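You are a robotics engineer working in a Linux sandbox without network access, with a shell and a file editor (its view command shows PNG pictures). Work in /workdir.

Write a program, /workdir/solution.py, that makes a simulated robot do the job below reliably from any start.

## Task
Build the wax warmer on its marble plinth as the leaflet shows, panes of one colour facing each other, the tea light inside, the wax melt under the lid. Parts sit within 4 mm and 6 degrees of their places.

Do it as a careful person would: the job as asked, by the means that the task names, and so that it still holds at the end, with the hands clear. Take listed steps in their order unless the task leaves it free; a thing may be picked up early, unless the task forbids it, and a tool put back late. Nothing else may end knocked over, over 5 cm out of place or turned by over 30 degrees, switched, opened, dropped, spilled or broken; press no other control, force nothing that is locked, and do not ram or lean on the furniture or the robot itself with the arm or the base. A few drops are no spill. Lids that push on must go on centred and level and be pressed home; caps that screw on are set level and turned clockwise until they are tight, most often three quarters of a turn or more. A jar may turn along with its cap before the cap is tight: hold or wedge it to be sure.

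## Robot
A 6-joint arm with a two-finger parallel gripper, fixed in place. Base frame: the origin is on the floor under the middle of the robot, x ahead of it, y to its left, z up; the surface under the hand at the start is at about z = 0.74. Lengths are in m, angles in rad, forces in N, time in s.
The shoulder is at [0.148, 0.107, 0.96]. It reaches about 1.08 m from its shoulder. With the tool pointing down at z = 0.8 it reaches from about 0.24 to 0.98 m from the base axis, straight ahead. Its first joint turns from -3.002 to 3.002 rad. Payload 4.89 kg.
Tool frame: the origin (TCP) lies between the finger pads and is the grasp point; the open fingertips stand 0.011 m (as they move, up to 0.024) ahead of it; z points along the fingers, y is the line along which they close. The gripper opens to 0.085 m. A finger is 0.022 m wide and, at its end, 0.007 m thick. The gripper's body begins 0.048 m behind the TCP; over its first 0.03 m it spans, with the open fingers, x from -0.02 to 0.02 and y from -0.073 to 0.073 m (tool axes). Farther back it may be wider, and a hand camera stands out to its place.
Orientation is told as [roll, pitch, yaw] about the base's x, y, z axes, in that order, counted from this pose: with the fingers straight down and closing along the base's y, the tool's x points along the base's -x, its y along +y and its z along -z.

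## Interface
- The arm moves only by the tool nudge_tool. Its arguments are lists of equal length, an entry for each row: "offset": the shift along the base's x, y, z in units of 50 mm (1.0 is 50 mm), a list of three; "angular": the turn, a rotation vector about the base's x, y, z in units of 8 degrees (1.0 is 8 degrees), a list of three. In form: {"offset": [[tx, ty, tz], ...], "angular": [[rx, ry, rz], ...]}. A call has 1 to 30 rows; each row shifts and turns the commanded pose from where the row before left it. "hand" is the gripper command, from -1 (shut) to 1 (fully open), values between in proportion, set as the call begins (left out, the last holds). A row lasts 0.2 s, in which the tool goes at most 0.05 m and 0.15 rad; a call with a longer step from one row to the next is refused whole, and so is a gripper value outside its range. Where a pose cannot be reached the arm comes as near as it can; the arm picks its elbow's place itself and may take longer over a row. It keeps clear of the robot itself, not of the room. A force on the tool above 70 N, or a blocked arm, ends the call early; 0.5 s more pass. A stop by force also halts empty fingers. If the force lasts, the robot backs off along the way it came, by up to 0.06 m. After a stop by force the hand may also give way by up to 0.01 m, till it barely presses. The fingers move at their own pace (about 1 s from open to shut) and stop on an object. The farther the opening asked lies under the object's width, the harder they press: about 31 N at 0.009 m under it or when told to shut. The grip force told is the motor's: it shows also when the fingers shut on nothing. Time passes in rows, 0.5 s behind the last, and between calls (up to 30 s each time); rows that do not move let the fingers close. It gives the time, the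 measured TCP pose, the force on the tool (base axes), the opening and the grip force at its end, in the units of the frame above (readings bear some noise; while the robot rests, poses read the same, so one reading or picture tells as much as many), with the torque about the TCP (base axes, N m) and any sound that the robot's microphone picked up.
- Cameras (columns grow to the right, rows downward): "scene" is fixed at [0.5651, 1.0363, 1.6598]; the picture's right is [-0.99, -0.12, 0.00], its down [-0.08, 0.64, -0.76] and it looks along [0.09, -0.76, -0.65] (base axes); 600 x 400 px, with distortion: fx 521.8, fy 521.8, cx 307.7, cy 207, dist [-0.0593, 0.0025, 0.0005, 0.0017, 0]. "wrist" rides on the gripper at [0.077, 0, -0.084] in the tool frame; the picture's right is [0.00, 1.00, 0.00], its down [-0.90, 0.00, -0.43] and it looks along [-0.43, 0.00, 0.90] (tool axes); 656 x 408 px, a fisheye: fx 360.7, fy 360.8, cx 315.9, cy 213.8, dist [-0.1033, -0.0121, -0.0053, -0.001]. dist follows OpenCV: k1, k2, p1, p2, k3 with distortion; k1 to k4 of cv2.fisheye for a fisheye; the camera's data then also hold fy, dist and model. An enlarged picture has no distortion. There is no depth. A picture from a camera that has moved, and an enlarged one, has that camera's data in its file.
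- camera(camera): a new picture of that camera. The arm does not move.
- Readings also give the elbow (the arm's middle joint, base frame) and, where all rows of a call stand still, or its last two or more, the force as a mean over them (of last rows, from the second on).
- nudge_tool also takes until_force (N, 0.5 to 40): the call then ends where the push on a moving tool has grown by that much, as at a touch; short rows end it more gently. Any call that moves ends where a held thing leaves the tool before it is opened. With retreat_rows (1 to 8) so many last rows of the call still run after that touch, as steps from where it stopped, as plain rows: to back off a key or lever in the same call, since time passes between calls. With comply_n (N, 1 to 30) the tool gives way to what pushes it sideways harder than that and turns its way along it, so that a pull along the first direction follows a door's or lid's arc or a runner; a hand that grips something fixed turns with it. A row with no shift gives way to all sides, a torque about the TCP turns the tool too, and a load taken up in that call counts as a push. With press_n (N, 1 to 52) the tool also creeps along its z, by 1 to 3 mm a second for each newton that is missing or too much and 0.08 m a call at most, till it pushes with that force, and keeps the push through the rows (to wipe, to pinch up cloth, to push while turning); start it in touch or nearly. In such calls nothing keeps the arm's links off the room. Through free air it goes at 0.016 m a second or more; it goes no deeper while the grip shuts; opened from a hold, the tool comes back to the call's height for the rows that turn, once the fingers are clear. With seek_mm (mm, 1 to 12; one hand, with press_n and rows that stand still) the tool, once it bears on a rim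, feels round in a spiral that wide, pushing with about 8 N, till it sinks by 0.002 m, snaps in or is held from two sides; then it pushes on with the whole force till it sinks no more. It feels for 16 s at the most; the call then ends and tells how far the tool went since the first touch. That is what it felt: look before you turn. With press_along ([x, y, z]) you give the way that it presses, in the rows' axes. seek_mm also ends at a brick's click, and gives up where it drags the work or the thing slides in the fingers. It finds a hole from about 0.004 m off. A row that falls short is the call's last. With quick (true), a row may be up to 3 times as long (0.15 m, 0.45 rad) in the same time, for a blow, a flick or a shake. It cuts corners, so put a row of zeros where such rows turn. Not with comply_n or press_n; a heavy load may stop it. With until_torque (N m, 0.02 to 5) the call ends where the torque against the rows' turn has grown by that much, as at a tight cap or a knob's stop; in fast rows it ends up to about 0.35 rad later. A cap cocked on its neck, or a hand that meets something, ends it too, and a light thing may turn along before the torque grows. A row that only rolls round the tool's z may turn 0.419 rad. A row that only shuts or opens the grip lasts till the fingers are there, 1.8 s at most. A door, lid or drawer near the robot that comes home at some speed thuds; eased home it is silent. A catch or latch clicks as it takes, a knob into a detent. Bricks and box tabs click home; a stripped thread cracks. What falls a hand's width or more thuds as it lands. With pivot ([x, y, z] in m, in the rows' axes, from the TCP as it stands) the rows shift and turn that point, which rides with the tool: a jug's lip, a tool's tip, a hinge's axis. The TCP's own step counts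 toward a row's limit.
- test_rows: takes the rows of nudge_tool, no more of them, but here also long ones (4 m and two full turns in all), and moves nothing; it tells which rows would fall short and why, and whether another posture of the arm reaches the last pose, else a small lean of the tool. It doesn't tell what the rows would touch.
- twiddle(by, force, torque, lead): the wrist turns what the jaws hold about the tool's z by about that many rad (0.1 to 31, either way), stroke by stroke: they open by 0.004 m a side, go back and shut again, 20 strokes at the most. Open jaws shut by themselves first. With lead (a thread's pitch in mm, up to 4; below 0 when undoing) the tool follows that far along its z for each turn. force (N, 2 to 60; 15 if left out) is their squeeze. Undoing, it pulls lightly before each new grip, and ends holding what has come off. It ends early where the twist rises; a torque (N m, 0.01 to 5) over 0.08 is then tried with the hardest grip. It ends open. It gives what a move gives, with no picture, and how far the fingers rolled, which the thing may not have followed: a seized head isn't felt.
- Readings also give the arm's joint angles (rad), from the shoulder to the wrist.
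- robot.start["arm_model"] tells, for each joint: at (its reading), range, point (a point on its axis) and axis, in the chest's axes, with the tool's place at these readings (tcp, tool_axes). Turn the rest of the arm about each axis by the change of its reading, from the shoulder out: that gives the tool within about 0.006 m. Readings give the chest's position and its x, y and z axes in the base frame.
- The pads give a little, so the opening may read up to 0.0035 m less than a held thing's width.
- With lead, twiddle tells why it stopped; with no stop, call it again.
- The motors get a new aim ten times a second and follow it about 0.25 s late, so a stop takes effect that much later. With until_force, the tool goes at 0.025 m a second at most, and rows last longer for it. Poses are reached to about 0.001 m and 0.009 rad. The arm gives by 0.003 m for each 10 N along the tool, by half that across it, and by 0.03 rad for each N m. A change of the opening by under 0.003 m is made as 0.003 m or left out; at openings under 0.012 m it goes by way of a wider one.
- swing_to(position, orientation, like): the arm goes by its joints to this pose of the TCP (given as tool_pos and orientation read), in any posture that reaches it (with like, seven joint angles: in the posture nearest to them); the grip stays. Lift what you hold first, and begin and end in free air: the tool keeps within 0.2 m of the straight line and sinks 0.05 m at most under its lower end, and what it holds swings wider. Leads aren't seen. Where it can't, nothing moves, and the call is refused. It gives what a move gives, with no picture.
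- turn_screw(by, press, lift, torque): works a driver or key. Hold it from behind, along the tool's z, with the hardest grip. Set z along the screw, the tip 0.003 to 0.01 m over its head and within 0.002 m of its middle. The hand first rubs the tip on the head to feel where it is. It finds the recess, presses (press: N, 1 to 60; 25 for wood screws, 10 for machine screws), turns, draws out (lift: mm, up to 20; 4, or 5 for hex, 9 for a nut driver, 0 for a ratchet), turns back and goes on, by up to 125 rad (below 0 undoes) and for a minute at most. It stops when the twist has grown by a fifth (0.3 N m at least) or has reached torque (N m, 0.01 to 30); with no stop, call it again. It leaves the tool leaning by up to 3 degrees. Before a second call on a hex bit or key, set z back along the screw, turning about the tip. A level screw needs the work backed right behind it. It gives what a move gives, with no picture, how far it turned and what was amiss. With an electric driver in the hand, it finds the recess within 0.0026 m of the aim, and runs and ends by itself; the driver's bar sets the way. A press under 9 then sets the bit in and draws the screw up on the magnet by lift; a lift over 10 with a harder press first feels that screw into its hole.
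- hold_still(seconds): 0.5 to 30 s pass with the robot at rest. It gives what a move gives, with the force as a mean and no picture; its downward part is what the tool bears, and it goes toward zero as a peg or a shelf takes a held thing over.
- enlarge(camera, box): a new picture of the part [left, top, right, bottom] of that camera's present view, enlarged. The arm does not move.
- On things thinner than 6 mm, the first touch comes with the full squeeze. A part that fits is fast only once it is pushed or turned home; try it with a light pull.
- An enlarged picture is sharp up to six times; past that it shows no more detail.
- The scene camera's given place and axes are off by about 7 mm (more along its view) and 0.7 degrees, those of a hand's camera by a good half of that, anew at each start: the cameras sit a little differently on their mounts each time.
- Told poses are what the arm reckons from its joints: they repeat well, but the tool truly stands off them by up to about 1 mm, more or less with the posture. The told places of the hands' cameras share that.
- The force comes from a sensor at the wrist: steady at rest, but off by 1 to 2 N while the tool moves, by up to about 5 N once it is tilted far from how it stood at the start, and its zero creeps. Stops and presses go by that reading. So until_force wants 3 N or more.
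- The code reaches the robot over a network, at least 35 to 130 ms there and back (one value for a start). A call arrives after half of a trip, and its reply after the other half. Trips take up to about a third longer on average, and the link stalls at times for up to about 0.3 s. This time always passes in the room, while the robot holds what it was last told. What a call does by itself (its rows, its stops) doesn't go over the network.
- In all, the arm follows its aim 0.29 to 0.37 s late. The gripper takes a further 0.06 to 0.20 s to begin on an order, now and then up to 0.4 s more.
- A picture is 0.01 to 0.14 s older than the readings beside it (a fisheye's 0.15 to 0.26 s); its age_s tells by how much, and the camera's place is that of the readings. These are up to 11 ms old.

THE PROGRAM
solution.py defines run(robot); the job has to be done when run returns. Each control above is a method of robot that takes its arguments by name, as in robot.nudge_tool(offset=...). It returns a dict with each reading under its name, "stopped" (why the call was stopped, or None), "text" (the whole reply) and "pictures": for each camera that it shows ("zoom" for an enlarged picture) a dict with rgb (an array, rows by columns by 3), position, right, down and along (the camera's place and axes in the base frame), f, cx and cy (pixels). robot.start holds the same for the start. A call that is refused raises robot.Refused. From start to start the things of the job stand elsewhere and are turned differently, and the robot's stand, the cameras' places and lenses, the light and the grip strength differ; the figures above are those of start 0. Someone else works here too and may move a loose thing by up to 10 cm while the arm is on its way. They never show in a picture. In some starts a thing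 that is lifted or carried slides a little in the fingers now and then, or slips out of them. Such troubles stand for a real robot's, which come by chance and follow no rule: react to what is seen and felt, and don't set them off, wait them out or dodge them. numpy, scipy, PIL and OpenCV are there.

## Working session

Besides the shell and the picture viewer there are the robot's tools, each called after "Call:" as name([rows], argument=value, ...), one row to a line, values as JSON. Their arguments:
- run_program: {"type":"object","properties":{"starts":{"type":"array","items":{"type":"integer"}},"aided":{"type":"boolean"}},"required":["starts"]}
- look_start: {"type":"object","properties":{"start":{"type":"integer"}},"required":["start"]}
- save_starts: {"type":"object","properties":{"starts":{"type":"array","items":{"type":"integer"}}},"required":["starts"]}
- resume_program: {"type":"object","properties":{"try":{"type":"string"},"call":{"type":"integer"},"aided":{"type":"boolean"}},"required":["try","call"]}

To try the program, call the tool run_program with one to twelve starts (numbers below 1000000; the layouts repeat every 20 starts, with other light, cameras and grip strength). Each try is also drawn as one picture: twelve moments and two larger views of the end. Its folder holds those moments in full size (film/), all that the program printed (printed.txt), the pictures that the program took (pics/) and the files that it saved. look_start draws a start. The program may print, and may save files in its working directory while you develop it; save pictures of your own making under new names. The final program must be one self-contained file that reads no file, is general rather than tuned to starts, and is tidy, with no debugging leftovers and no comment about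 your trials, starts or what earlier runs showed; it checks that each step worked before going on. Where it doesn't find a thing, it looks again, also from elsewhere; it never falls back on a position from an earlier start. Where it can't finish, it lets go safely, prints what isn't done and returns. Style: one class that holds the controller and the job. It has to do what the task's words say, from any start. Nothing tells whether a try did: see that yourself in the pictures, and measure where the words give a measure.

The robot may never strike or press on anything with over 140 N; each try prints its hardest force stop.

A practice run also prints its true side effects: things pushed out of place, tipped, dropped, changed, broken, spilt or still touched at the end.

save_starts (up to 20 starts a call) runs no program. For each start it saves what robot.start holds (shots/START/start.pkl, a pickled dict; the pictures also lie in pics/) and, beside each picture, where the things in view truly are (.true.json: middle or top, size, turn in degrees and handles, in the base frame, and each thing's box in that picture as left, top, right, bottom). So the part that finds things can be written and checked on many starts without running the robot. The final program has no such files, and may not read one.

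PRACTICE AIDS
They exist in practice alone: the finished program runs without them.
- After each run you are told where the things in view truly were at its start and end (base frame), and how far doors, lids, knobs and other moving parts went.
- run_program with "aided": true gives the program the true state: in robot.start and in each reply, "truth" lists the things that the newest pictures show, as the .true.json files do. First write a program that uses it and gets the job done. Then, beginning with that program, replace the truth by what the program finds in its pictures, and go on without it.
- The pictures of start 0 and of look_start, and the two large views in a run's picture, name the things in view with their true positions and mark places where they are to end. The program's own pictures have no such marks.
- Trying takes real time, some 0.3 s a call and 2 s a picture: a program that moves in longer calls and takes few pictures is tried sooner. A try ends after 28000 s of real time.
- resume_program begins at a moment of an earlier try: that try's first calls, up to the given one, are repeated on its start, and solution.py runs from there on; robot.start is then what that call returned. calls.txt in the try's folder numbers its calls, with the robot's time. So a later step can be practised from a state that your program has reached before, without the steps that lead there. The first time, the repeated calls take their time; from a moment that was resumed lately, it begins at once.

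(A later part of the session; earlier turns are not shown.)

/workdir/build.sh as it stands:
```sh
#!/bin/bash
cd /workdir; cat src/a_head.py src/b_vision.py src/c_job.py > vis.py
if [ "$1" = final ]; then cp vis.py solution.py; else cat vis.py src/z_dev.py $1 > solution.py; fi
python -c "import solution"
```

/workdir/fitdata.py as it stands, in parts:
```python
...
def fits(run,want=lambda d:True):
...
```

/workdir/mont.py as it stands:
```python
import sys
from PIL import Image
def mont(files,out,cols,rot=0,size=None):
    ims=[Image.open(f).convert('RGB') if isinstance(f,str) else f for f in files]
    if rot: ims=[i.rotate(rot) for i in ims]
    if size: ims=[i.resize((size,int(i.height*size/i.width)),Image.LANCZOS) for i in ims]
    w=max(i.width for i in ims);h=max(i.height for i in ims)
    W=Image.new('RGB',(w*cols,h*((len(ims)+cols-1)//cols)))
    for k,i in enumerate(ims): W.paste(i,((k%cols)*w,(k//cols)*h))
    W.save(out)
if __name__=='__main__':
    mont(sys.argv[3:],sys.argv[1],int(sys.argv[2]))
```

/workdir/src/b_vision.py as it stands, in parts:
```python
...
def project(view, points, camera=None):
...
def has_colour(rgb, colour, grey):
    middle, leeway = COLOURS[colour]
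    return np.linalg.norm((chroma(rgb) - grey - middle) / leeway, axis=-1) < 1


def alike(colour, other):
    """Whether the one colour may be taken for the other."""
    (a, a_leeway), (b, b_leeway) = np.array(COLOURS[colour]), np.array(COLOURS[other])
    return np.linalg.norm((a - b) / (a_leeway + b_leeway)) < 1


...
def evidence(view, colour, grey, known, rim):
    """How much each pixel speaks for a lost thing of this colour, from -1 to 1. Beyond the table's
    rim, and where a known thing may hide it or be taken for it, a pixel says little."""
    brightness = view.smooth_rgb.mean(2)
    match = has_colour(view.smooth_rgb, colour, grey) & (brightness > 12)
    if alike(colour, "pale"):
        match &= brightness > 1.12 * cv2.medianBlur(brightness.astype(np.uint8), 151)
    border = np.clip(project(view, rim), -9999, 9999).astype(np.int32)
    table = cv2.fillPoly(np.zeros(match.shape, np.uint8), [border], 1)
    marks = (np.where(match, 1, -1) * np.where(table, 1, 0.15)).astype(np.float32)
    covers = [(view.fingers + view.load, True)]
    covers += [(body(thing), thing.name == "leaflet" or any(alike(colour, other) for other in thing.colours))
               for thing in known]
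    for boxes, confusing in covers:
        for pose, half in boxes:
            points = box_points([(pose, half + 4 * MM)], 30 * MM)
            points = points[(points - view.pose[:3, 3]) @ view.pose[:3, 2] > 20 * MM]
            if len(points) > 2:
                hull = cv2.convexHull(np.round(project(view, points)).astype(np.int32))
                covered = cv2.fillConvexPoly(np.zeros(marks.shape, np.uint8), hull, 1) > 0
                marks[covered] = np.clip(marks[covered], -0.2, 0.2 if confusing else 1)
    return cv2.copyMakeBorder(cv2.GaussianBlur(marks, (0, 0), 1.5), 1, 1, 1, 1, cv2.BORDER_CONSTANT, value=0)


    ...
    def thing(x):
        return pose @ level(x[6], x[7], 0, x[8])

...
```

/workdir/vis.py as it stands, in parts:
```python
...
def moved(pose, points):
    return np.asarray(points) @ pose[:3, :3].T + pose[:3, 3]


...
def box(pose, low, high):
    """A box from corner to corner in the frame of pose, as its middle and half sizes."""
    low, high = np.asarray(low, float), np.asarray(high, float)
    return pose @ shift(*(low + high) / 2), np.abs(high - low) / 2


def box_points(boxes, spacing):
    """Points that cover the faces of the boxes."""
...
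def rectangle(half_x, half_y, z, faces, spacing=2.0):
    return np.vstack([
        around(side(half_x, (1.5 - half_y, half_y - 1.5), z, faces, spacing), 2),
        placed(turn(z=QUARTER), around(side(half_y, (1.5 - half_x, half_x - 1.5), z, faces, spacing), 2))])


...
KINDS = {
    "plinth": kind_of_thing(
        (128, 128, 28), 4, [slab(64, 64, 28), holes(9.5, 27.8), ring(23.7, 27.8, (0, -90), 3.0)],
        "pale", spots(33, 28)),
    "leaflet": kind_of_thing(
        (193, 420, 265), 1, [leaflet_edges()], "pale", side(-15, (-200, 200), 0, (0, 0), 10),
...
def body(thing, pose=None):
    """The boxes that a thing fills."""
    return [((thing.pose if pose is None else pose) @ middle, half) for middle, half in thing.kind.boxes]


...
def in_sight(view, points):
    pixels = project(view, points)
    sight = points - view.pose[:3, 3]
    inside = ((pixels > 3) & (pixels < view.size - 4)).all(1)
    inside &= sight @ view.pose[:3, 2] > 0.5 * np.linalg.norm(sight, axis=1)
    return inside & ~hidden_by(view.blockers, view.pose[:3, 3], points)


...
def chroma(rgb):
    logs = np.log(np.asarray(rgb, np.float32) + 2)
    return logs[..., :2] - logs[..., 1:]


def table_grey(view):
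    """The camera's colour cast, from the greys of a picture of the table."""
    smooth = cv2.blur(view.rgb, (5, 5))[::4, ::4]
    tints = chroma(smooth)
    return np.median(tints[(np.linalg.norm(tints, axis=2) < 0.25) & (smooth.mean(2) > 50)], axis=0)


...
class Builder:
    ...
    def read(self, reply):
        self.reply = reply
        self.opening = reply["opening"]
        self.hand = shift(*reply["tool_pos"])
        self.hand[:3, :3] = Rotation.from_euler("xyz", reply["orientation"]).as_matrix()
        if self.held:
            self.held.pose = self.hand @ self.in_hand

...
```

```bash
cd /workdir && cat src/z_dev.py src/p3.py && cat t17.py t18.py t14.py fitdata.py q.py && ls runs old
```

```text
# ======== development only
import pickle, time, traceback
from PIL import Image
LOG = []; SHOTS = []; B = [None]
def six(p): return np.r_[p[:3,3]*1000,np.degrees(Rotation.from_matrix(p[:3,:3]).as_rotvec())].round(1).tolist()
def note(*a): LOG.append('%6.1f '%B[0].reply['time']+' '.join(str(x) for x in a))
def overlay(view,edges,pose,col=(0,255,255)):
    im=view.rgb.copy(); rows=showing(view,edges,pose)
    if len(rows):
        for u,v in project(view,moved(pose,rows[:,:3])): cv2.circle(im,(int(round(u*8)),int(round(v*8))),7,col,-1,cv2.LINE_AA,3)
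    return im
_fit=fit
def fit(views,edges,start,spread,*a,**k):
    r=_fit(views,edges,start,spread,*a,**k)
    n=len(SHOTS); SHOTS.append(dict(views=[dict({k:x for k,x in vars(v).items() if k not in('fields','image','smooth_rgb','rgb')},key=int(v.rgb.sum())) for v in views[:6]],
        edges=edges.astype(np.float32),start=start,spread=spread,a=a,k=k,pose=r.pose,q=r.quality,n=r.points,where=[f.name for f in traceback.extract_stack()[-7:-1] if f.name not in('g','<lambda>','<listcomp>')]))
    note('  fit#%d'%n,len(edges),np.array(spread).tolist(),'d',six(inverse(start)@r.pose),'q %.2f n %d'%(r.quality,r.points))
    Image.fromarray(overlay(views[0],edges,r.pose)).save('fit%03d.jpg'%n,quality=88)
    return r
def _wrap(name,after=None):
    f=getattr(Builder,name)
    def g(self,*a,**k):
        lab=[getattr(x,'name',None) or getattr(getattr(x,'part',None),'name',None) for x in a]
        if not after: note(name,*[l for l in lab if l])
        t=time.process_time()
        try: r=f(self,*a,**k)
        except RuntimeError as e:
            note(name,'RAISES',e); raise
        if after: note(' ',name,*[l for l in lab if l],after(self,a,r),'cpu %.1f'%(time.process_time()-t))
        return r
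    setattr(Builder,name,g)
for _n in ('install','approach','take','put','find','survey','search','look_for','set_down','withdraw'): _wrap(_n)
_wrap('seek',lambda s,a,r:(a[1].found,six(a[1].pose)))
_wrap('calibrate_camera',lambda s,a,r:(r,six(s.correction),six(s.plinth.pose)))
_wrap('settle',lambda s,a,r:six(inverse(a[0]@shift(*(a[1] if len(a)>1 else (0,0,0))))@s.hand@shift(*(a[1] if len(a)>1 else (0,0,0)))))
_wrap('feel',lambda s,a,r:(r,'left',six(inverse(a[0])@s.hand)[:3],'F',s.reply['wrist_force'],s.reply['moment']))
_wrap('travel',lambda s,a,r:six(s.hand))
_wrap('set_opening',lambda s,a,r:(round(a[0],4),s.opening,s.reply['grip_force']))
_wrap('is_seated',lambda s,a,r:r)
_wrap('spot',lambda s,a,r:(r,six(a[0].pose)))
_wrap('measure_hold',lambda s,a,r:(r,six(s.in_hand)))
_read=Builder.read
def read(self,reply):
    _read(self,reply); B[0]=self
    if reply['stopped'] and 'force' not in reply['stopped']: note(reply['text'].replace('\n',' | ')[-300:])
    if reply['stopped'] and 'force' not in reply['stopped']: note('STOP',reply['stopped'],six(self.hand))
    if 'hud' in reply['text'] or 'ound' in reply['text']: note('SOUND',[l for l in reply['text'].split('\n') if 'hud' in l or 'ound' in l])
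Builder.read=read
_run=run
def run(robot):
    try: _run(robot)
    except Exception:
        LOG.append(traceback.format_exc()); print(traceback.format_exc()[-600:])
    pickle.dump(SHOTS,open('fits.pkl','wb'))
    open('log.txt','w').write('\n'.join(LOG)+'\n')

_wrap('lower',lambda s,a,r:r)
_wrap('choose_grip',lambda s,a,r:r and (round(r[0].width,3),six(r[0].pose),r[1].host and r[1].host.name))
_wrap('look_for',lambda s,a,r:(six(middle_of(a[0].part)),'tilt %.0f'%np.degrees(tilt_of(a[0].part.pose)),a[0].part.host and a[0].part.host.name))

# ---- probe: practise the recovery by letting go of parts in mid-carry
DROP_P=0.45
RNG=[None]; TODO=set(); TRUTH=[]
_work0=Builder.work
def _work(self):
    RNG[0]=np.random.default_rng(int(abs(self.robot.start['pictures']['wrist']['rgb'].astype(int).sum()))%100000)
    for t in self.loose+self.posts+self.panes:
        if RNG[0].random()<DROP_P: TODO.add(id(t))
    _work0(self)
Builder.work=_work
_travel0=Builder.travel
def _travel(self,goal):
    if not self.held or id(self.held) not in TODO: return _travel0(self,goal)
    part=self.held; TODO.discard(id(part))
    got=[]; n0=len(LOG)
    self.send=lambda steps,rest=0,**o: got.extend(steps)
    try: _travel0(self,goal)
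    finally: del self.send
    del LOG[n0:]
    n=int(RNG[0].integers(0,max(1,len(got)-3)))
    if n: self.send(got[:n])
    self.send(got[n:n+2],hand=float(2*(self.grip.width+8*MM)/0.085-1))
    note('DROP',part.name,n,len(got),six(self.hand))
    self.send([],rest=4,hand=float(max(-1,2*(self.grip.width-12*MM)/0.085-1)))
    raise RuntimeError('drop did not happen')
Builder.travel=_travel
_search0=Builder.search; _around0=Builder.look_around; CLOSE=[]
def _around(self,point,size):
    v=_around0(self,point,size); CLOSE.append((point,v)); note('  around',(point*1000).round(),len(v)); return v
Builder.look_around=_around
def slim(v): return Record(**{k:x for k,x in vars(v).items() if k not in('fields','image','smooth_rgb')})
NS=[0]
def _search(self,step,views):
    del CLOSE[:]; part=step.part; was=part.pose.copy()
    key=part.name.split()[-1]
    truth=self.robot.camera(camera='scene').get('truth',[])
    try: _search0(self,step,views)
    finally:
        truth=truth+self.robot.camera(camera='wrist').get('truth',[])
        c={tuple(t['centre']):(t['tilt'],t['yaw']) for t in truth if part.name in t['name'] or (key in('post','lid') and t['name'].endswith(key))}
        note('TRUTH',part.name,c)
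        pickle.dump(dict(name=part.name,k=[i for i,s in enumerate(self.steps()) if s.part is part][0],was=was,truth=c,views=[slim(v) for v in views],close=[(p,[slim(v) for v in vs]) for p,vs in CLOSE],grey=self.grey,
            things=[(t.name,t.pose.copy(),t.found and t is not part,t.colours) for t in self.things],result=part.pose if part.found else None),open('search%02d.pkl'%NS[0],'wb')); NS[0]+=1
Builder.search=_search
from t14 import *
import glob,time
class Fake(Builder):
    def __init__(s,d):
        s.things=d['things']; s.held=None; s.grey=d['grey']; s.d=d; s.n=0
        s.plinth,s.leaflet,s.block,s.stand=s.things[:4]; s.loose=s.things[4:10]; s.posts=s.things[10:14]; s.panes=sorted(s.things[14:],key=lambda t:t.name[0]!='o')
        s.table_places=[]
    def look_around(s,point,size):
        p,v=min(s.d['close'],key=lambda c:np.linalg.norm(c[0]-point),default=(None,None))
        if p is None or np.linalg.norm(p[:2]-point[:2])>0.05: print('   no views at',point.round(3)); return []
        return v
import vis
_fit=vis.fit
def fit(*a,**k):
    r=_fit(*a,**k); print('     q %.2f n %d tilt %.0f'%(r.quality,r.points,np.degrees(tilt_of(r.pose))),r.pose[:3,3].round(3)); return r
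if '-v' in sys.argv: vis.fit=fit
for f in [a for a in sys.argv[1:] if a[0]!='-']:
    d=load(f); b=Fake(d); part=[t for t in b.things if t.name==d['name'] and not t.found][0]; part.pose=d['was']
    step=b.steps()[d['k']]; step.part=part
    t=time.time(); b.search(step,d['views'])
    print(f,d['name'],d['truth'],'->',part.found,middle_of(part)[:3,3].round(3),'tilt %.0f'%np.degrees(tilt_of(part.pose)),'%.0f s'%(time.time()-t))
from t14 import *
from mont import mont
ims=[]
for f in sys.argv[1:]:
    d=load(f); known=[t for t in d['things'] if t.found]
    part=[t for t in d['things'] if t.name==d['name'] and not t.found][0]
    rim=table_rim(d['views'],d['grey'])
    print(f,d['name'],d['truth'],[p.round(3) for p,v in d['close']],None if d['result'] is None else (middle_of(part,d['result'])[:3,3].round(3),np.degrees(tilt_of(d['result']))))
    vs=d['close'][0][1]
    row=[]
    for v in vs[:4]:
        im=v.rgb.copy()
        if d['result'] is not None:
            v.blockers=[]
            for u,w in project(v,moved(d['result'],showing(v,part.kind.edges,d['result'])[:,:3])): cv2.circle(im,(int(u),int(w)),1,(0,255,255),-1)
        m=evidence(v,part.colours[0],d['grey'],known,rim)
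        row.append((Image.fromarray(im),Image.fromarray(((m+1)*127).astype(np.uint8))))
    while len(row)<4: row.append((Image.new('RGB',(10,10)),)*2)
    ims+=[r[0] for r in row]+[r[1] for r in row[:2]]
mont(ims,'m.png',6,size=320)
import sys,pickle,numpy as np,cv2
from vis import *
from PIL import Image
def fat(v):
    p=dict(rgb=v.rgb,right=[1,0,0],down=[0,1,0],along=[0,0,1],position=[0,0,0],f=1,cx=0,cy=0)
    w=make_view(p,np.eye(4)); 
    for k,x in vars(v).items(): setattr(w,k,x)
    return w
def load(f):
    d=pickle.load(open(f,'rb'))
    d['views']=[fat(v) for v in d['views']]; d['close']=[(p,[fat(v) for v in vs]) for p,vs in d['close']]
    ts=[]
    for name,pose,found,col in d['things']:
        t=new_thing('pane' if name.endswith('pane') else name); t.name=name;t.pose=pose;t.found=found;t.colours=col; ts.append(t)
    d['things']=ts
    return d
if __name__=='__main__':
    d=load(sys.argv[1]); known=[t for t in d['things'] if t.found]
    col=[t for t in d['things'] if t.name==d['name']][0].colours[0]
    print(d['name'],d['truth'],[(t.name,t.pose[:3,3].round(3).tolist()) for t in known if t.host is None][:10])
    marks=[evidence(v,col,d['grey'],known) for v in d['views']]
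    print(blobs(d['views'],marks,*TABLE_AREA,7*MM,3))
    ims=[np.hstack([v.rgb,np.dstack([((m[1:-1,1:-1]+1)*127).astype(np.uint8)]*3)]) for v,m in zip(d['views'],marks)]
    im=np.vstack([np.hstack(ims[i:i+2]) for i in (0,2,4)])
    Image.fromarray(im).resize((1800,int(1800*im.shape[0]/im.shape[1]))).save('m.png')
import glob,pickle,numpy as np
from PIL import Image
from vis import *
N={len(k.edges):n for n,k in KINDS.items()}
def fits(run,want=lambda d:True):
    D=pickle.load(open(run+'/fits.pkl','rb')); idx={}
    try: idx=pickle.load(open(run+'/idx.pkl','rb'))
    except Exception:
        for f in glob.glob(run+'/pics/*.png'): idx[int(np.array(Image.open(f).convert('RGB')).sum())]=f
        pickle.dump(idx,open(run+'/idx.pkl','wb'))
    for i,d in enumerate(D):
        d['i']=i; d['kind']=N.get(len(d['edges']),str(len(d['edges'])))
        d['at']=([x for x in d['where'] if x in('spot','measure_hold','measure_site','is_seated','calibrate','search')] or [''])[-1]
        if not want(d): continue
        vs=[]
        for v in d['views']:
            w=make_view(dict(rgb=np.array(Image.open(idx[v['key']]).convert('RGB')),right=[1,0,0],down=[0,1,0],along=[0,0,1],position=[0,0,0],f=1,cx=0,cy=0),np.eye(4))
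            for k,x in v.items(): setattr(w,k,x)
            vs.append(w)
        d['views']=vs; d['edges']=d['edges'].astype(float)
        yield d
import sys,glob,pickle,collections,numpy as np
from vis import KINDS
N={len(k.edges):n for n,k in KINDS.items()}
Q=collections.defaultdict(list)
for pat in sys.argv[1:]:
  for f in sorted(glob.glob(f'runs/{pat}*/fits.pkl')):
    for i,d in enumerate(pickle.load(open(f,'rb'))):
        w=[x for x in d['where'] if x in('spot','measure_hold','measure_site','is_seated','calibrate','search')]
        if w and w[-1]!='search': Q[(w[-1],N.get(len(d['edges']),str(len(d['edges']))),tuple(d['spread']))].append((d['q'],d['n'],f.split('start')[1].split('/')[0]+'#%d'%i))
for k in sorted(Q):
    a=sorted(Q[k]); print(k[0],k[1],list(k[2]),len(a),' '.join('%.2f(%s)'%(x[0],x[2]) for x in a[:3]),'med %.2f'%a[len(a)//2][0],'nmin',min(x[1] for x in a))
old:
src_013
src_017

runs:
013_start40
013_start41
013_start42
013_start43
013_start44
013_start45
013_start46
013_start48
013_start49
013_start50
013_start51
013_start7
014_start20
014_start21
014_start23
014_start24
014_start25
014_start29
015_start20
015_start21
015_start23
015_start24
015_start25
015_start29
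015_start30
015_start33
016_start20
016_start21
016_start24
016_start25
016_start29
016_start30
016_start33
016_start35
017_start52
017_start53
017_start54
017_start55
017_start56
017_start57
017_start58
017_start59
017_start60
017_start61
017_start62
017_start63
```

View /workdir/start0/pics/000_scene.png

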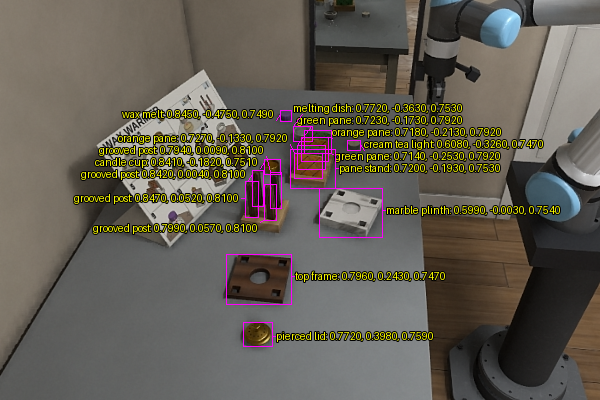

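```bash
cd /workdir && for r in runs/016_*; do echo "== $r"; cat $r/printed.txt | sort | uniq -c | sort -rn | head -5; grep -E "DROP|TRUTH|  look_for" $r/log.txt | cut -c1-230 | tail -8; done
```

```text
== runs/016_start20
      9 Trying again: the hand cannot get at the post.
      3 Trying again: the candle cup has left the fingers.
      2 Trying again: the candle cup is not where it was.
      1 Trying again: the post has left the fingers.
      1 Stopped: the post could not be built in. Not built in: post, post, post, post, orange pane, orange pane, green pane, green pane, top frame, melting dish, wax melt, lid.
 600.7 TRUTH post {(0.799, 0.057, 0.81): (0, -96.0), (0.794, 0.009, 0.81): (0, -96.0), (0.68, -0.044, 0.749): (90, -11.0), (0.842, 0.004, 0.81): (0, -96.0)}
 600.7   look_for post ([681.3, -44.6, 749.0, 89.7, -8.9, -8.9], 'tilt 90', None) cpu 12.2
 642.5 TRUTH post {(0.799, 0.057, 0.81): (0, -96.0), (0.794, 0.009, 0.81): (0, -96.0), (0.68, -0.044, 0.749): (90, -11.0), (0.842, 0.004, 0.81): (0, -96.0)}
 642.5   look_for post ([681.2, -44.1, 749.0, -77.6, -63.5, -77.6], 'tilt 90', None) cpu 11.2
 684.3 TRUTH post {(0.799, 0.057, 0.81): (0, -96.0), (0.794, 0.009, 0.81): (0, -96.0), (0.68, -0.044, 0.749): (90, -11.0), (0.842, 0.004, 0.81): (0, -96.0)}
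 684.3   look_for post ([681.2, -44.1, 749.0, -60.9, 74.3, 60.9], 'tilt 90', None) cpu 11.7
 725.8 TRUTH post {(0.799, 0.057, 0.81): (0, -96.0), (0.794, 0.009, 0.81): (0, -96.0), (0.68, -0.044, 0.749): (90, -11.0), (0.842, 0.004, 0.81): (0, -96.0)}
 725.8   look_for post ([681.2, -44.4, 749.0, -12.1, -121.3, 121.3], 'tilt 90', None) cpu 12.3
== runs/016_start21
      9 Trying again: the post is not to be seen.
      1 Trying again: the tea light has left the fingers.
      1 Trying again: the post has left the fingers.
      1 Stopped: the post could not be built in. Not built in: post, post, post, post, orange pane, orange pane, green pane, green pane, top frame, melting dish, wax melt, lid.
 357.5 TRUTH post {(0.542, 0.078, 0.81): (7, -73.0), (0.562, 0.035, 0.81): (0, -73.0), (0.574, 0.088, 0.82): (22, -73.0), (0.608, 0.049, 0.81): (0, -73.0), (0.578, 0.065, 0.755): (0, -73.0)}
 427.0 TRUTH post {(0.542, 0.078, 0.81): (7, -73.0), (0.562, 0.035, 0.81): (0, -73.0), (0.574, 0.088, 0.82): (22, -73.0), (0.608, 0.049, 0.81): (0, -73.0), (0.578, 0.065, 0.755): (0, -73.0)}
 519.6 TRUTH post {(0.542, 0.078, 0.81): (7, -73.0), (0.562, 0.035, 0.81): (0, -73.0), (0.574, 0.088, 0.82): (22, -73.0), (0.608, 0.049, 0.81): (0, -73.0), (0.578, 0.065, 0.755): (0, -73.0)}
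 603.4 TRUTH post {(0.542, 0.078, 0.81): (7, -73.0), (0.562, 0.035, 0.81): (0, -73.0), (0.574, 0.088, 0.82): (22, -73.0), (0.608, 0.049, 0.81): (0, -73.0), (0.578, 0.065, 0.755): (0, -73.0)}
 677.0 TRUTH post {(0.542, 0.078, 0.81): (7, -73.0), (0.562, 0.035, 0.81): (0, -73.0), (0.574, 0.088, 0.82): (22, -73.0), (0.608, 0.049, 0.81): (0, -73.0), (0.578, 0.065, 0.755): (0, -73.0)}
 770.1 TRUTH post {(0.542, 0.078, 0.81): (7, -73.0), (0.562, 0.035, 0.81): (0, -73.0), (0.574, 0.088, 0.82): (22, -73.0), (0.608, 0.049, 0.81): (0, -73.0), (0.578, 0.065, 0.755): (0, -73.0)}
 867.1 TRUTH post {(0.542, 0.078, 0.81): (7, -73.0), (0.562, 0.035, 0.81): (0, -73.0), (0.574, 0.088, 0.82): (22, -73.0), (0.608, 0.049, 0.81): (0, -73.0), (0.578, 0.065, 0.755): (0, -73.0)}
 940.0 TRUTH post {(0.542, 0.078, 0.81): (7, -73.0), (0.562, 0.035, 0.81): (0, -73.0), (0.574, 0.088, 0.82): (22, -73.0), (0.608, 0.049, 0.81): (0, -73.0), (0.578, 0.065, 0.755): (0, -73.0)}
== runs/016_start24
      2 Trying again: the post has left the fingers.
      1 Trying again: the tea light has left the fingers.
      1 Trying again: the candle cup has left the fingers.
 148.0 DROP tea light 2 9 [791.3, -166.7, 838.2, 0.1, -0.1, 0.7]
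 169.1   look_for tea light ([784.0, -204.0, 747.5, -0.0, -0.0, -0.0], 'tilt 0', None) cpu 0.6
 254.6 DROP post 3 10 [749.8, -2.9, 944.1, 0.0, 0.0, 15.0]
 288.4 TRUTH post {(0.576, 0.042, 0.81): (0, -66.0), (0.596, -0.002, 0.81): (0, -66.0), (0.853, 0.069, 0.81): (0, -86.0), (0.688, 0.009, 0.802): (0, -62.0), (0.608, 0.03, 0.755): (0, -66.0)}
 288.4   look_for post ([687.5, 9.0, 802.0, 0.0, 0.0, 28.2], 'tilt 0', None) cpu 12.1
 389.3 DROP post 1 5 [699.3, -18.7, 917.1, -0.3, 0.3, 13.0]
 422.8 TRUTH post {(0.76, 0.062, 0.81): (0, 4.0), (0.654, -0.025, 0.802): (0, -80.0), (0.853, 0.069, 0.81): (0, -86.0), (0.86, -0.023, 0.81): (0, -85.0), (0.608, 0.03, 0.755): (0, -66.0)}
 422.8   look_for post ([653.7, -24.6, 802.0, 0.0, 0.0, -169.3], 'tilt 0', None) cpu 12.1
== runs/016_start25
      6 Trying again: the hand cannot get at the lid.
      3 Trying again: the post has left the fingers.
      2 Trying again: the top frame is not where it was.
      2 Trying again: the lid is not to be seen.
      1 Trying again: the lid is not where it was.
1154.8 TRUTH lid {(0.898, -0.053, 0.758): (128, -151.0)}
1154.8   look_for lid ([898.7, -54.2, 757.2, 111.1, -74.2, -35.9], 'tilt 129', None) cpu 17.8
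1234.0 TRUTH lid {(0.898, -0.053, 0.758): (128, -151.0)}
1234.0   look_for lid ([898.7, -54.3, 757.3, 151.0, 57.6, -77.4], 'tilt 129', None) cpu 34.3
1282.3 TRUTH lid {(0.898, -0.053, 0.758): (128, -151.0)}
1282.3   look_for lid ([898.7, -54.1, 757.4, 149.4, 7.2, -67.3], 'tilt 129', None) cpu 17.4
1330.1 TRUTH lid {(0.898, -0.053, 0.758): (128, -151.0)}
1330.1   look_for lid ([898.5, -54.2, 757.7, 147.6, 0.2, -65.6], 'tilt 129', None) cpu 17.2
== runs/016_start29
      8 Trying again: the orange pane does not go in.
      2 Trying again: the post has left the fingers.
      2 Trying again: the orange pane has left the fingers.
      1 Trying again: the orange pane is not where it was.
      1 Stopped: the orange pane could not be built in. Not built in: orange pane, green pane, green pane, top frame, melting dish, wax melt, lid.
 451.0 DROP orange pane 2 9 [677.3, -239.1, 985.4, -0.2, -0.0, 17.4]
 485.1 TRUTH orange pane {(0.679, -0.238, 0.792): (0, 17.0), (0.701, -0.315, 0.792): (0, 17.0)}
 485.1   look_for orange pane ([679.2, -238.9, 786.8, 1.1, 0.1, -163.2], 'tilt 1', None) cpu 6.4
 554.2 DROP orange pane 0 9 [700.3, -314.7, 949.2, -0.1, -0.3, 17.0]
 589.0 TRUTH orange pane {(0.647, -0.053, 0.812): (0, -7.0), (0.708, -0.336, 0.801): (31, 17.0)}
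 589.0   look_for orange pane ([704.7, -325.9, 782.0, 31.0, 4.3, 16.6], 'tilt 31', None) cpu 6.9
 635.7 TRUTH orange pane {(0.647, -0.053, 0.812): (0, -7.0), (0.708, -0.336, 0.801): (31, 17.0)}
 635.7   look_for orange pane ([707.7, -337.3, 801.0, 31.0, 4.8, 16.3], 'tilt 31', None) cpu 8.9
== runs/016_start30
      1 Trying again: the lid is not where it was.
      1 Trying again: the green pane has left the fingers.
 418.1 DROP green pane 6 15 [603.8, -214.4, 985.4, -0.1, -0.0, 22.7]
 451.4 TRUTH green pane {(0.596, -0.242, 0.81): (0, 10.0), (0.558, -0.081, 0.812): (0, 70.0)}
 451.4   look_for green pane ([595.0, -242.1, 810.0, -179.0, -14.8, -0.3], 'tilt 180', None) cpu 8.2
 626.6   look_for lid ([670.0, 524.0, 759.0, 0.0, 0.0, 0.0], 'tilt 0', None) cpu 1.5
== runs/016_start33
      9 Trying again: the post is not to be seen.
      1 Trying again: the tea light has left the fingers.
      1 Trying again: the post has left the fingers.
      1 Stopped: the post could not be built in. Not built in: post, post, post, orange pane, orange pane, green pane, green pane, top frame, melting dish, wax melt, lid.
 370.8 TRUTH post {(0.535, -0.01, 0.81): (0, -83.0), (0.541, -0.058, 0.81): (0, -83.0), (0.791, -0.059, 0.81): (0, -89.0), (0.603, -0.057, 0.832): (0, -83.0), (0.562, -0.031, 0.755): (0, -83.0)}
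 457.4 TRUTH post {(0.535, -0.01, 0.81): (0, -83.0), (0.541, -0.058, 0.81): (0, -83.0), (0.791, -0.059, 0.81): (0, -89.0), (0.603, -0.057, 0.832): (0, -83.0), (0.562, -0.031, 0.755): (0, -83.0)}
 539.5 TRUTH post {(0.535, -0.01, 0.81): (0, -83.0), (0.541, -0.058, 0.81): (0, -83.0), (0.791, -0.059, 0.81): (0, -89.0), (0.603, -0.057, 0.832): (0, -83.0), (0.562, -0.031, 0.755): (0, -83.0)}
 622.4 TRUTH post {(0.535, -0.01, 0.81): (0, -83.0), (0.541, -0.058, 0.81): (0, -83.0), (0.791, -0.059, 0.81): (0, -89.0), (0.603, -0.057, 0.832): (0, -83.0), (0.562, -0.031, 0.755): (0, -83.0)}
 710.5 TRUTH post {(0.535, -0.01, 0.81): (0, -83.0), (0.541, -0.058, 0.81): (0, -83.0), (0.791, -0.059, 0.81): (0, -89.0), (0.603, -0.057, 0.832): (0, -83.0), (0.562, -0.031, 0.755): (0, -83.0)}
 792.6 TRUTH post {(0.535, -0.01, 0.81): (0, -83.0), (0.541, -0.058, 0.81): (0, -83.0), (0.791, -0.059, 0.81): (0, -89.0), (0.603, -0.057, 0.832): (0, -83.0), (0.562, -0.031, 0.755): (0, -83.0)}
 877.2 TRUTH post {(0.535, -0.01, 0.81): (0, -83.0), (0.541, -0.058, 0.81): (0, -83.0), (0.791, -0.059, 0.81): (0, -89.0), (0.603, -0.057, 0.832): (0, -83.0), (0.562, -0.031, 0.755): (0, -83.0)}
 965.1 TRUTH post {(0.535, -0.01, 0.81): (0, -83.0), (0.541, -0.058, 0.81): (0, -83.0), (0.791, -0.059, 0.81): (0, -89.0), (0.603, -0.057, 0.832): (0, -83.0), (0.562, -0.031, 0.755): (0, -83.0)}
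== runs/016_start35
      3 Trying again: the post has left the fingers.
      1 Trying again: the wax melt has left the fingers.
      1 Trying again: the top frame has left the fingers.
      1 Trying again: the tea light has left the fingers.
      1 Trying again: the candle cup has left the fingers.
 409.7 TRUTH post {(0.803, 0.012, 0.81): (0, -87.0), (0.805, -0.036, 0.81): (0, -87.0), (0.711, -0.001, 0.81): (0, -73.0), (0.738, -0.09, 0.81): (0, -73.0)}
 409.7   look_for post ([736.3, -88.9, 810.0, -0.0, 0.0, 16.6], 'tilt 0', 'plinth') cpu 26.1
 447.0 DROP post 15 22 [634.1, -24.0, 1018.9, -0.1, -0.0, 9.2]
 531.5 TRUTH post {(0.655, -0.021, 0.83): (0, -4.0), (0.805, -0.036, 0.81): (0, -87.0), (0.711, -0.001, 0.81): (0, -73.0), (0.738, -0.09, 0.81): (0, -73.0)}
 531.5   look_for post ([654.8, -20.6, 830.0, -0.2, -0.1, -93.3], 'tilt 0', None) cpu 36.1
 810.9   look_for top frame ([622.0, 304.0, 747.0, -0.0, 0.0, 12.6], 'tilt 0', None) cpu 1.7
 900.9 DROP wax melt 4 10 [793.4, -157.8, 947.1, -0.1, -0.0, 0.2]
 920.5   look_for wax melt ([814.0, -180.0, 749.5, 0.0, -0.0, 0.0], 'tilt 0', None) cpu 0.6
```

```bash
cd /workdir && python - <<'E'
import re
p='src/b_vision.py'; s=open(p).read()
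old=s[s.index('    brightness = view.smooth_rgb.mean(2)\n    match = has_colour'):s.index('    for boxes, confusing in covers:')]
new='''    brightness = view.smooth_rgb.mean(2)
    border = np.clip(project(view, rim), -9999, 9999).astype(np.int32)
    table = cv2.fillPoly(np.zeros(brightness.shape, np.uint8), [border], 1)
    match = has_colour(view.smooth_rgb, colour, grey) & (brightness > 12)
    if alike(colour, "pale"):
        match &= brightness > 1.12 * cv2.medianBlur(brightness.astype(np.uint8), 151)
    elif colour == "walnut":
        bare = brightness[has_colour(view.smooth_rgb, "pale", grey) & (table > 0)]
        match &= brightness < 0.62 * np.median(bare if len(bare) else brightness)
    marks = (np.where(match, 1, -1) * np.where(table, 1, 0.15)).astype(np.float32)
    covers = [(view.fingers + view.load, True)]
    covers += [(body(thing), thing.name == "leaflet" or any(alike(colour, other) for other in thing.colours
                                                            if other != "oak")) for thing in known]
'''
s=s.replace(old,new); open(p,'w').write(s)
E
./build.sh; ls runs/01[456]*/search*.pkl | wc -l; time python t17.py runs/016_start21/search00.pkl runs/016_start21/search01.pkl runs/016_start33/search00.pkl runs/016_start33/search01.pkl runs/015_start23/search01.pkl
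```

```text
117
runs/016_start21/search00.pkl post {(0.542, 0.078, 0.81): (7, -73.0), (0.562, 0.035, 0.81): (0, -73.0), (0.574, 0.088, 0.82): (22, -73.0), (0.608, 0.049, 0.81): (0, -73.0), (0.578, 0.065, 0.755): (0, -73.0)} -> False [0.668 0.074 0.957] tilt 0 31 s
runs/016_start21/search01.pkl post {(0.542, 0.078, 0.81): (7, -73.0), (0.562, 0.035, 0.81): (0, -73.0), (0.574, 0.088, 0.82): (22, -73.0), (0.608, 0.049, 0.81): (0, -73.0), (0.578, 0.065, 0.755): (0, -73.0)} -> False [0.668 0.074 0.957] tilt 0 29 s
runs/016_start33/search00.pkl post {(0.535, -0.01, 0.81): (0, -83.0), (0.541, -0.058, 0.81): (0, -83.0), (0.791, -0.059, 0.81): (0, -89.0), (0.603, -0.057, 0.832): (0, -83.0), (0.562, -0.031, 0.755): (0, -83.0)} -> False [ 0.657 -0.085  0.882] tilt 0 36 s
runs/016_start33/search01.pkl post {(0.535, -0.01, 0.81): (0, -83.0), (0.541, -0.058, 0.81): (0, -83.0), (0.791, -0.059, 0.81): (0, -89.0), (0.603, -0.057, 0.832): (0, -83.0), (0.562, -0.031, 0.755): (0, -83.0)} -> False [ 0.657 -0.085  0.882] tilt 0 39 s
   no views at [ 0.461 -0.018  0.851]
   no views at [0.641 0.039 0.747]
runs/015_start23/search01.pkl post {(0.538, -0.051, 0.81): (0, -1.0), (0.463, -0.017, 0.816): (0, -90.0), (0.63, -0.052, 0.81): (0, -91.0), (0.628, -0.145, 0.81): (0, -91.0)} -> False [ 0.434 -0.076  0.857] tilt 0 12 s
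real	2m27.470s
user	2m25.819s
sys	0m1.241s
```

```bash
cd /workdir && python t18.py runs/016_start21/search00.pkl runs/016_start33/search00.pkl runs/015_start23/search01.pkl; python t17.py -v runs/016_start21/search00.pkl runs/016_start33/search00.pkl | cut -c1-100 | head -90
```

```text
runs/016_start21/search00.pkl post {(0.542, 0.078, 0.81): (7, -73.0), (0.562, 0.035, 0.81): (0, -73.0), (0.574, 0.088, 0.82): (22, -73.0), (0.608, 0.049, 0.81): (0, -73.0), (0.578, 0.065, 0.755): (0, -73.0)} [array([0.568, 0.09 , 0.824]), array([0.591, 0.053, 0.759]), array([0.668, 0.074, 0.957])] None
runs/016_start33/search00.pkl post {(0.535, -0.01, 0.81): (0, -83.0), (0.541, -0.058, 0.81): (0, -83.0), (0.791, -0.059, 0.81): (0, -89.0), (0.603, -0.057, 0.832): (0, -83.0), (0.562, -0.031, 0.755): (0, -83.0)} [array([ 0.608, -0.06 ,  0.883]), array([0.671, 0.209, 0.75 ]), array([ 0.657, -0.085,  0.882])] None
runs/015_start23/search01.pkl post {(0.538, -0.051, 0.81): (0, -1.0), (0.463, -0.017, 0.816): (0, -90.0), (0.63, -0.052, 0.81): (0, -91.0), (0.628, -0.145, 0.81): (0, -91.0)} [array([ 0.766, -0.156,  0.786]), array([ 0.777, -0.052,  0.792]), array([ 0.434, -0.076,  0.857])] (array([ 0.462, -0.017,  0.817]), np.float64(0.7225460806014719))
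     q 0.26 n 743 tilt 6 [0.596 0.094 0.746]
     q 0.31 n 737 tilt 20 [0.594 0.07  0.734]
     q 0.22 n 578 tilt 14 [0.586 0.072 0.742]
     q 0.19 n 806 tilt 34 [0.592 0.021 0.738]
     q 0.29 n 784 tilt 18 [0.596 0.066 0.732]
     q 0.21 n 756 tilt 34 [0.591 0.023 0.733]
     q 0.22 n 773 tilt 35 [0.587 0.021 0.735]
     q 0.19 n 742 tilt 34 [0.588 0.024 0.729]
     q 0.19 n 802 tilt 33 [0.597 0.023 0.738]
     q 0.29 n 624 tilt 17 [0.592 0.065 0.739]
     q 0.19 n 810 tilt 34 [0.596 0.022 0.742]
     q 0.32 n 716 tilt 19 [0.594 0.07  0.732]
     q 0.33 n 643 tilt 18 [0.594 0.072 0.738]
     q 0.13 n 880 tilt 4 [0.596 0.1   0.751]
     q 0.34 n 715 tilt 22 [0.606 0.095 0.737]
     q 0.20 n 838 tilt 17 [0.612 0.086 0.727]
     q 0.40 n 685 tilt 21 [0.603 0.093 0.739]
     q 0.53 n 718 tilt 23 [0.607 0.099 0.736]
     q 0.21 n 856 tilt 16 [0.597 0.075 0.733]
     q 0.20 n 905 tilt 15 [0.598 0.081 0.739]
     q 0.14 n 882 tilt 54 [0.598 0.015 0.747]
     q 0.20 n 857 tilt 40 [0.593 0.027 0.742]
     q 0.31 n 804 tilt 20 [0.603 0.092 0.741]
     q 0.23 n 839 tilt 16 [0.6   0.075 0.739]
     q 0.51 n 719 tilt 23 [0.606 0.099 0.737]
     q 0.38 n 701 tilt 22 [0.604 0.095 0.74 ]
     q 0.15 n 1275 tilt 2 [0.597 0.088 0.742]
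     q 0.22 n 964 tilt 8 [0.58  0.076 0.733]
     q 0.17 n 1172 tilt 8 [0.565 0.079 0.733]
     q 0.17 n 1188 tilt 3 [0.581 0.073 0.733]
     q 0.20 n 1159 tilt 6 [0.569 0.078 0.733]
     q 0.22 n 1189 tilt 1 [0.576 0.064 0.734]
     q 0.22 n 1195 tilt 5 [0.575 0.073 0.733]
     q 0.18 n 1129 tilt 5 [0.568 0.072 0.729]
     q 0.20 n 1110 tilt 11 [0.571 0.06  0.733]
     q 0.18 n 1188 tilt 4 [0.582 0.075 0.733]
     q 0.21 n 1181 tilt 0 [0.584 0.07  0.733]
     q 0.29 n 913 tilt 11 [0.584 0.074 0.735]
     q 0.21 n 1144 tilt 3 [0.572 0.068 0.735]
runs/016_start21/search00.pkl post {(0.542, 0.078, 0.81): (7, -73.0), (0.562, 0.035, 0.81): (0, -73.
     q 0.10 n 1092 tilt 3 [ 0.583 -0.005  0.744]
     q 0.18 n 1255 tilt 9 [ 0.585 -0.058  0.741]
     q 0.38 n 1245 tilt 0 [ 0.604 -0.057  0.744]
     q 0.30 n 1231 tilt 2 [ 0.608 -0.057  0.739]
     q 0.38 n 1247 tilt 0 [ 0.604 -0.057  0.741]
     q 0.30 n 1230 tilt 2 [ 0.608 -0.057  0.738]
     q 0.30 n 1240 tilt 3 [ 0.601 -0.058  0.741]
     q 0.37 n 1244 tilt 0 [ 0.604 -0.058  0.743]
     q 0.36 n 1218 tilt 0 [ 0.603 -0.058  0.739]
     q 0.38 n 1248 tilt 0 [ 0.604 -0.057  0.742]
     q 0.35 n 1266 tilt 0 [ 0.607 -0.057  0.741]
     q 0.33 n 1191 tilt 1 [ 0.607 -0.058  0.736]
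     q 0.39 n 1245 tilt 0 [ 0.604 -0.057  0.744]
     q 0.40 n 1273 tilt 0 [ 0.604 -0.058  0.746]
     q 0.10 n 1092 tilt 3 [ 0.583 -0.005  0.744]
     q 0.18 n 1255 tilt 9 [ 0.585 -0.058  0.741]
     q 0.36 n 1219 tilt 0 [ 0.604 -0.058  0.737]
     q 0.33 n 1231 tilt 3 [ 0.601 -0.058  0.741]
     q 0.35 n 1259 tilt 0 [ 0.607 -0.057  0.744]
     q 0.36 n 1259 tilt 3 [ 0.609 -0.057  0.742]
     q 0.30 n 1231 tilt 2 [ 0.608 -0.057  0.738]
     q 0.37 n 1246 tilt 0 [ 0.604 -0.058  0.741]
     q 0.30 n 1270 tilt 3 [ 0.607 -0.061  0.741]
     q 0.38 n 1248 tilt 0 [ 0.604 -0.057  0.742]
     q 0.35 n 1284 tilt 3 [ 0.609 -0.057  0.742]
     q 0.32 n 1199 tilt 0 [ 0.608 -0.057  0.736]
     q 0.39 n 1245 tilt 0 [ 0.604 -0.057  0.744]
     q 0.39 n 1245 tilt 0 [ 0.604 -0.057  0.744]
     q 0.18 n 1368 tilt 5 [ 0.596 -0.052  0.751]
     q 0.36 n 1270 tilt 0 [ 0.604 -0.057  0.735]
     q 0.29 n 1328 tilt 0 [ 0.603 -0.055  0.743]
     q 0.27 n 1301 tilt 1 [ 0.603 -0.056  0.741]
     q 0.22 n 1341 tilt 4 [ 0.608 -0.061  0.74 ]
     q 0.22 n 1451 tilt 6 [ 0.613 -0.054  0.738]
     q 0.30 n 1298 tilt 2 [ 0.603 -0.054  0.743]
     q 0.37 n 1301 tilt 0 [ 0.603 -0.057  0.738]
     q 0.25 n 1389 tilt 5 [ 0.608 -0.061  0.74 ]
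     q 0.23 n 1527 tilt 10 [ 0.611 -0.071  0.742]
     q 0.21 n 1279 tilt 5 [ 0.602 -0.057  0.736]
     q 0.37 n 1301 tilt 0 [ 0.603 -0.057  0.738]
     q 0.37 n 1270 tilt 0 [ 0.603 -0.057  0.736]
runs/016_start33/search00.pkl post {(0.535, -0.01, 0.81): (0, -83.0), (0.541, -0.058, 0.81): (0, -83
```

View /workdir/m.png

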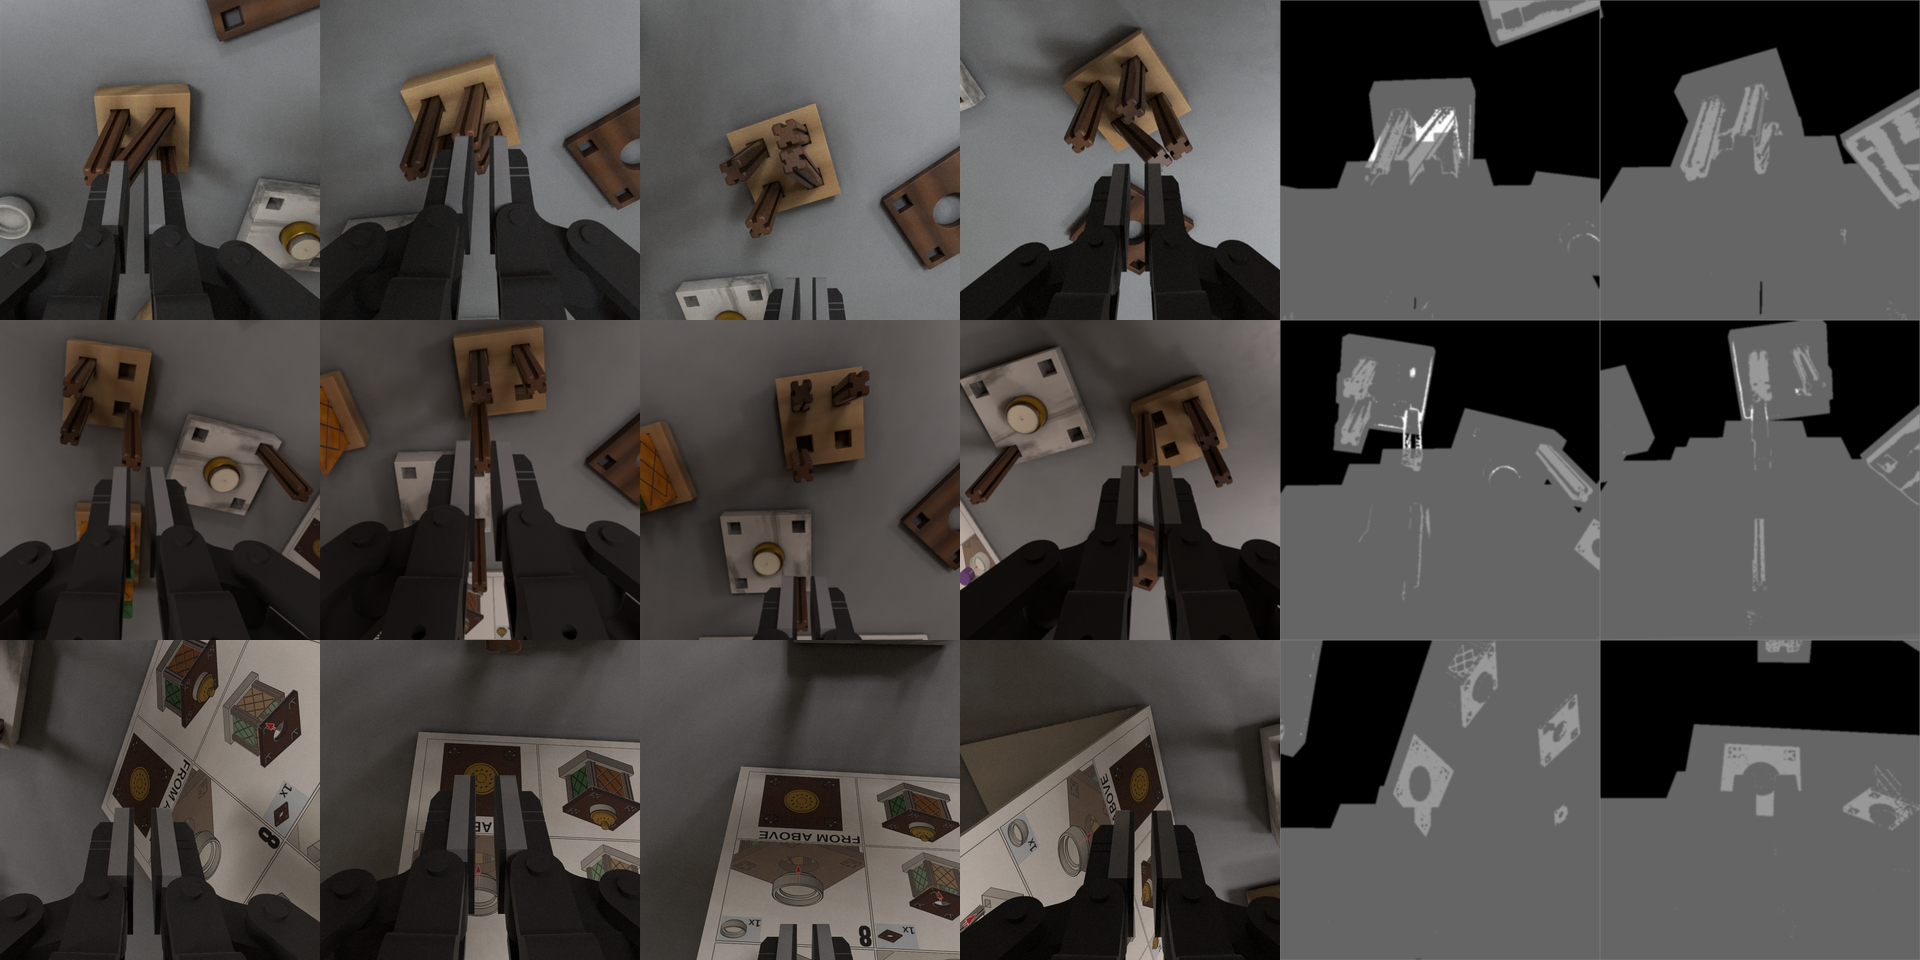

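```bash
cd /workdir && cat > t21.py <<'E'
from fitdata import *
import collections,sys
S=collections.defaultdict(list)
for run in sorted(glob.glob('runs/017*')+glob.glob('runs/016*')):
    seen=collections.Counter()
    def want(d):
        ok=d['at']=='spot' and d['q']>0.5 and seen[d['kind']]<2
        if ok: seen[d['kind']]+=1
        return ok
    ds=list(fits(run,want))
    pics=sorted(glob.glob(run+'/pics/*wrist.png'))[1:6]
    greys=[];br=[]
    for f in pics:
        rgb=np.array(Image.open(f).convert('RGB')); greys.append(table_grey(Record(rgb=rgb)))
    grey=np.median(greys,0)
    for d in ds:
        v=d['views'][0]; k=KINDS.get(d['kind'])
        if k is None: continue
        if d['kind']=='post': pts=box_points([box(np.eye(4),(-.006,-.006,.04),(.006,.006,.121))],0.003)
        elif d['kind']=='pane': pts=box_points([box(np.eye(4),(-.035,-.001,.03),(.035,.001,.084))],0.003)
        elif d['kind']=='post block': pts=np.vstack([rectangle(44,44,30,(0,0),3)[:,:3],rectangle(50,50,15,(0,0),3)[:,:3]])
        else: pts=np.vstack([k.patch*[s,s,1] for s in (0.8,0.9,1,1.1)])
        P=moved(d['pose'],pts); P=P[in_sight(v,P)]
        if not len(P): continue
        u,w=np.round(project(v,P)).astype(int).T
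        c=chroma(v.smooth_rgb[w,u])-grey
        b=v.smooth_rgb.mean(2); bare=np.median(b[has_colour(v.smooth_rgb,'pale',grey)&(b>12)])
        S[d['kind']].append(np.r_[np.percentile(c[:,0],[10,50,90]),np.percentile(c[:,1],[10,50,90]),np.percentile(b[w,u]/bare,[10,50,90]),max(has_colour(v.smooth_rgb[w,u],col,grey).mean() for col in k.colours)])
np.set_printoptions(precision=2,suppress=True,linewidth=200)
for k,a in S.items():
    a=np.array(a); print(k,len(a)); print(' min',a.min(0)); print(' med',np.median(a,0)); print(' max',a.max(0))
E
python t21.py
```

```text
Traceback (most recent call last):
  File "/workdir/t21.py", line 10, in <module>
    ds=list(fits(run,want))
  File "/workdir/fitdata.py", line 6, in fits
    D=pickle.load(open(run+'/fits.pkl','rb')); idx={}
                  ~~~~^^^^^^^^^^^^^^^^^^^^^^
FileNotFoundError: [Errno 2] No such file or directory: 'runs/016_start20/fits.pkl'
```

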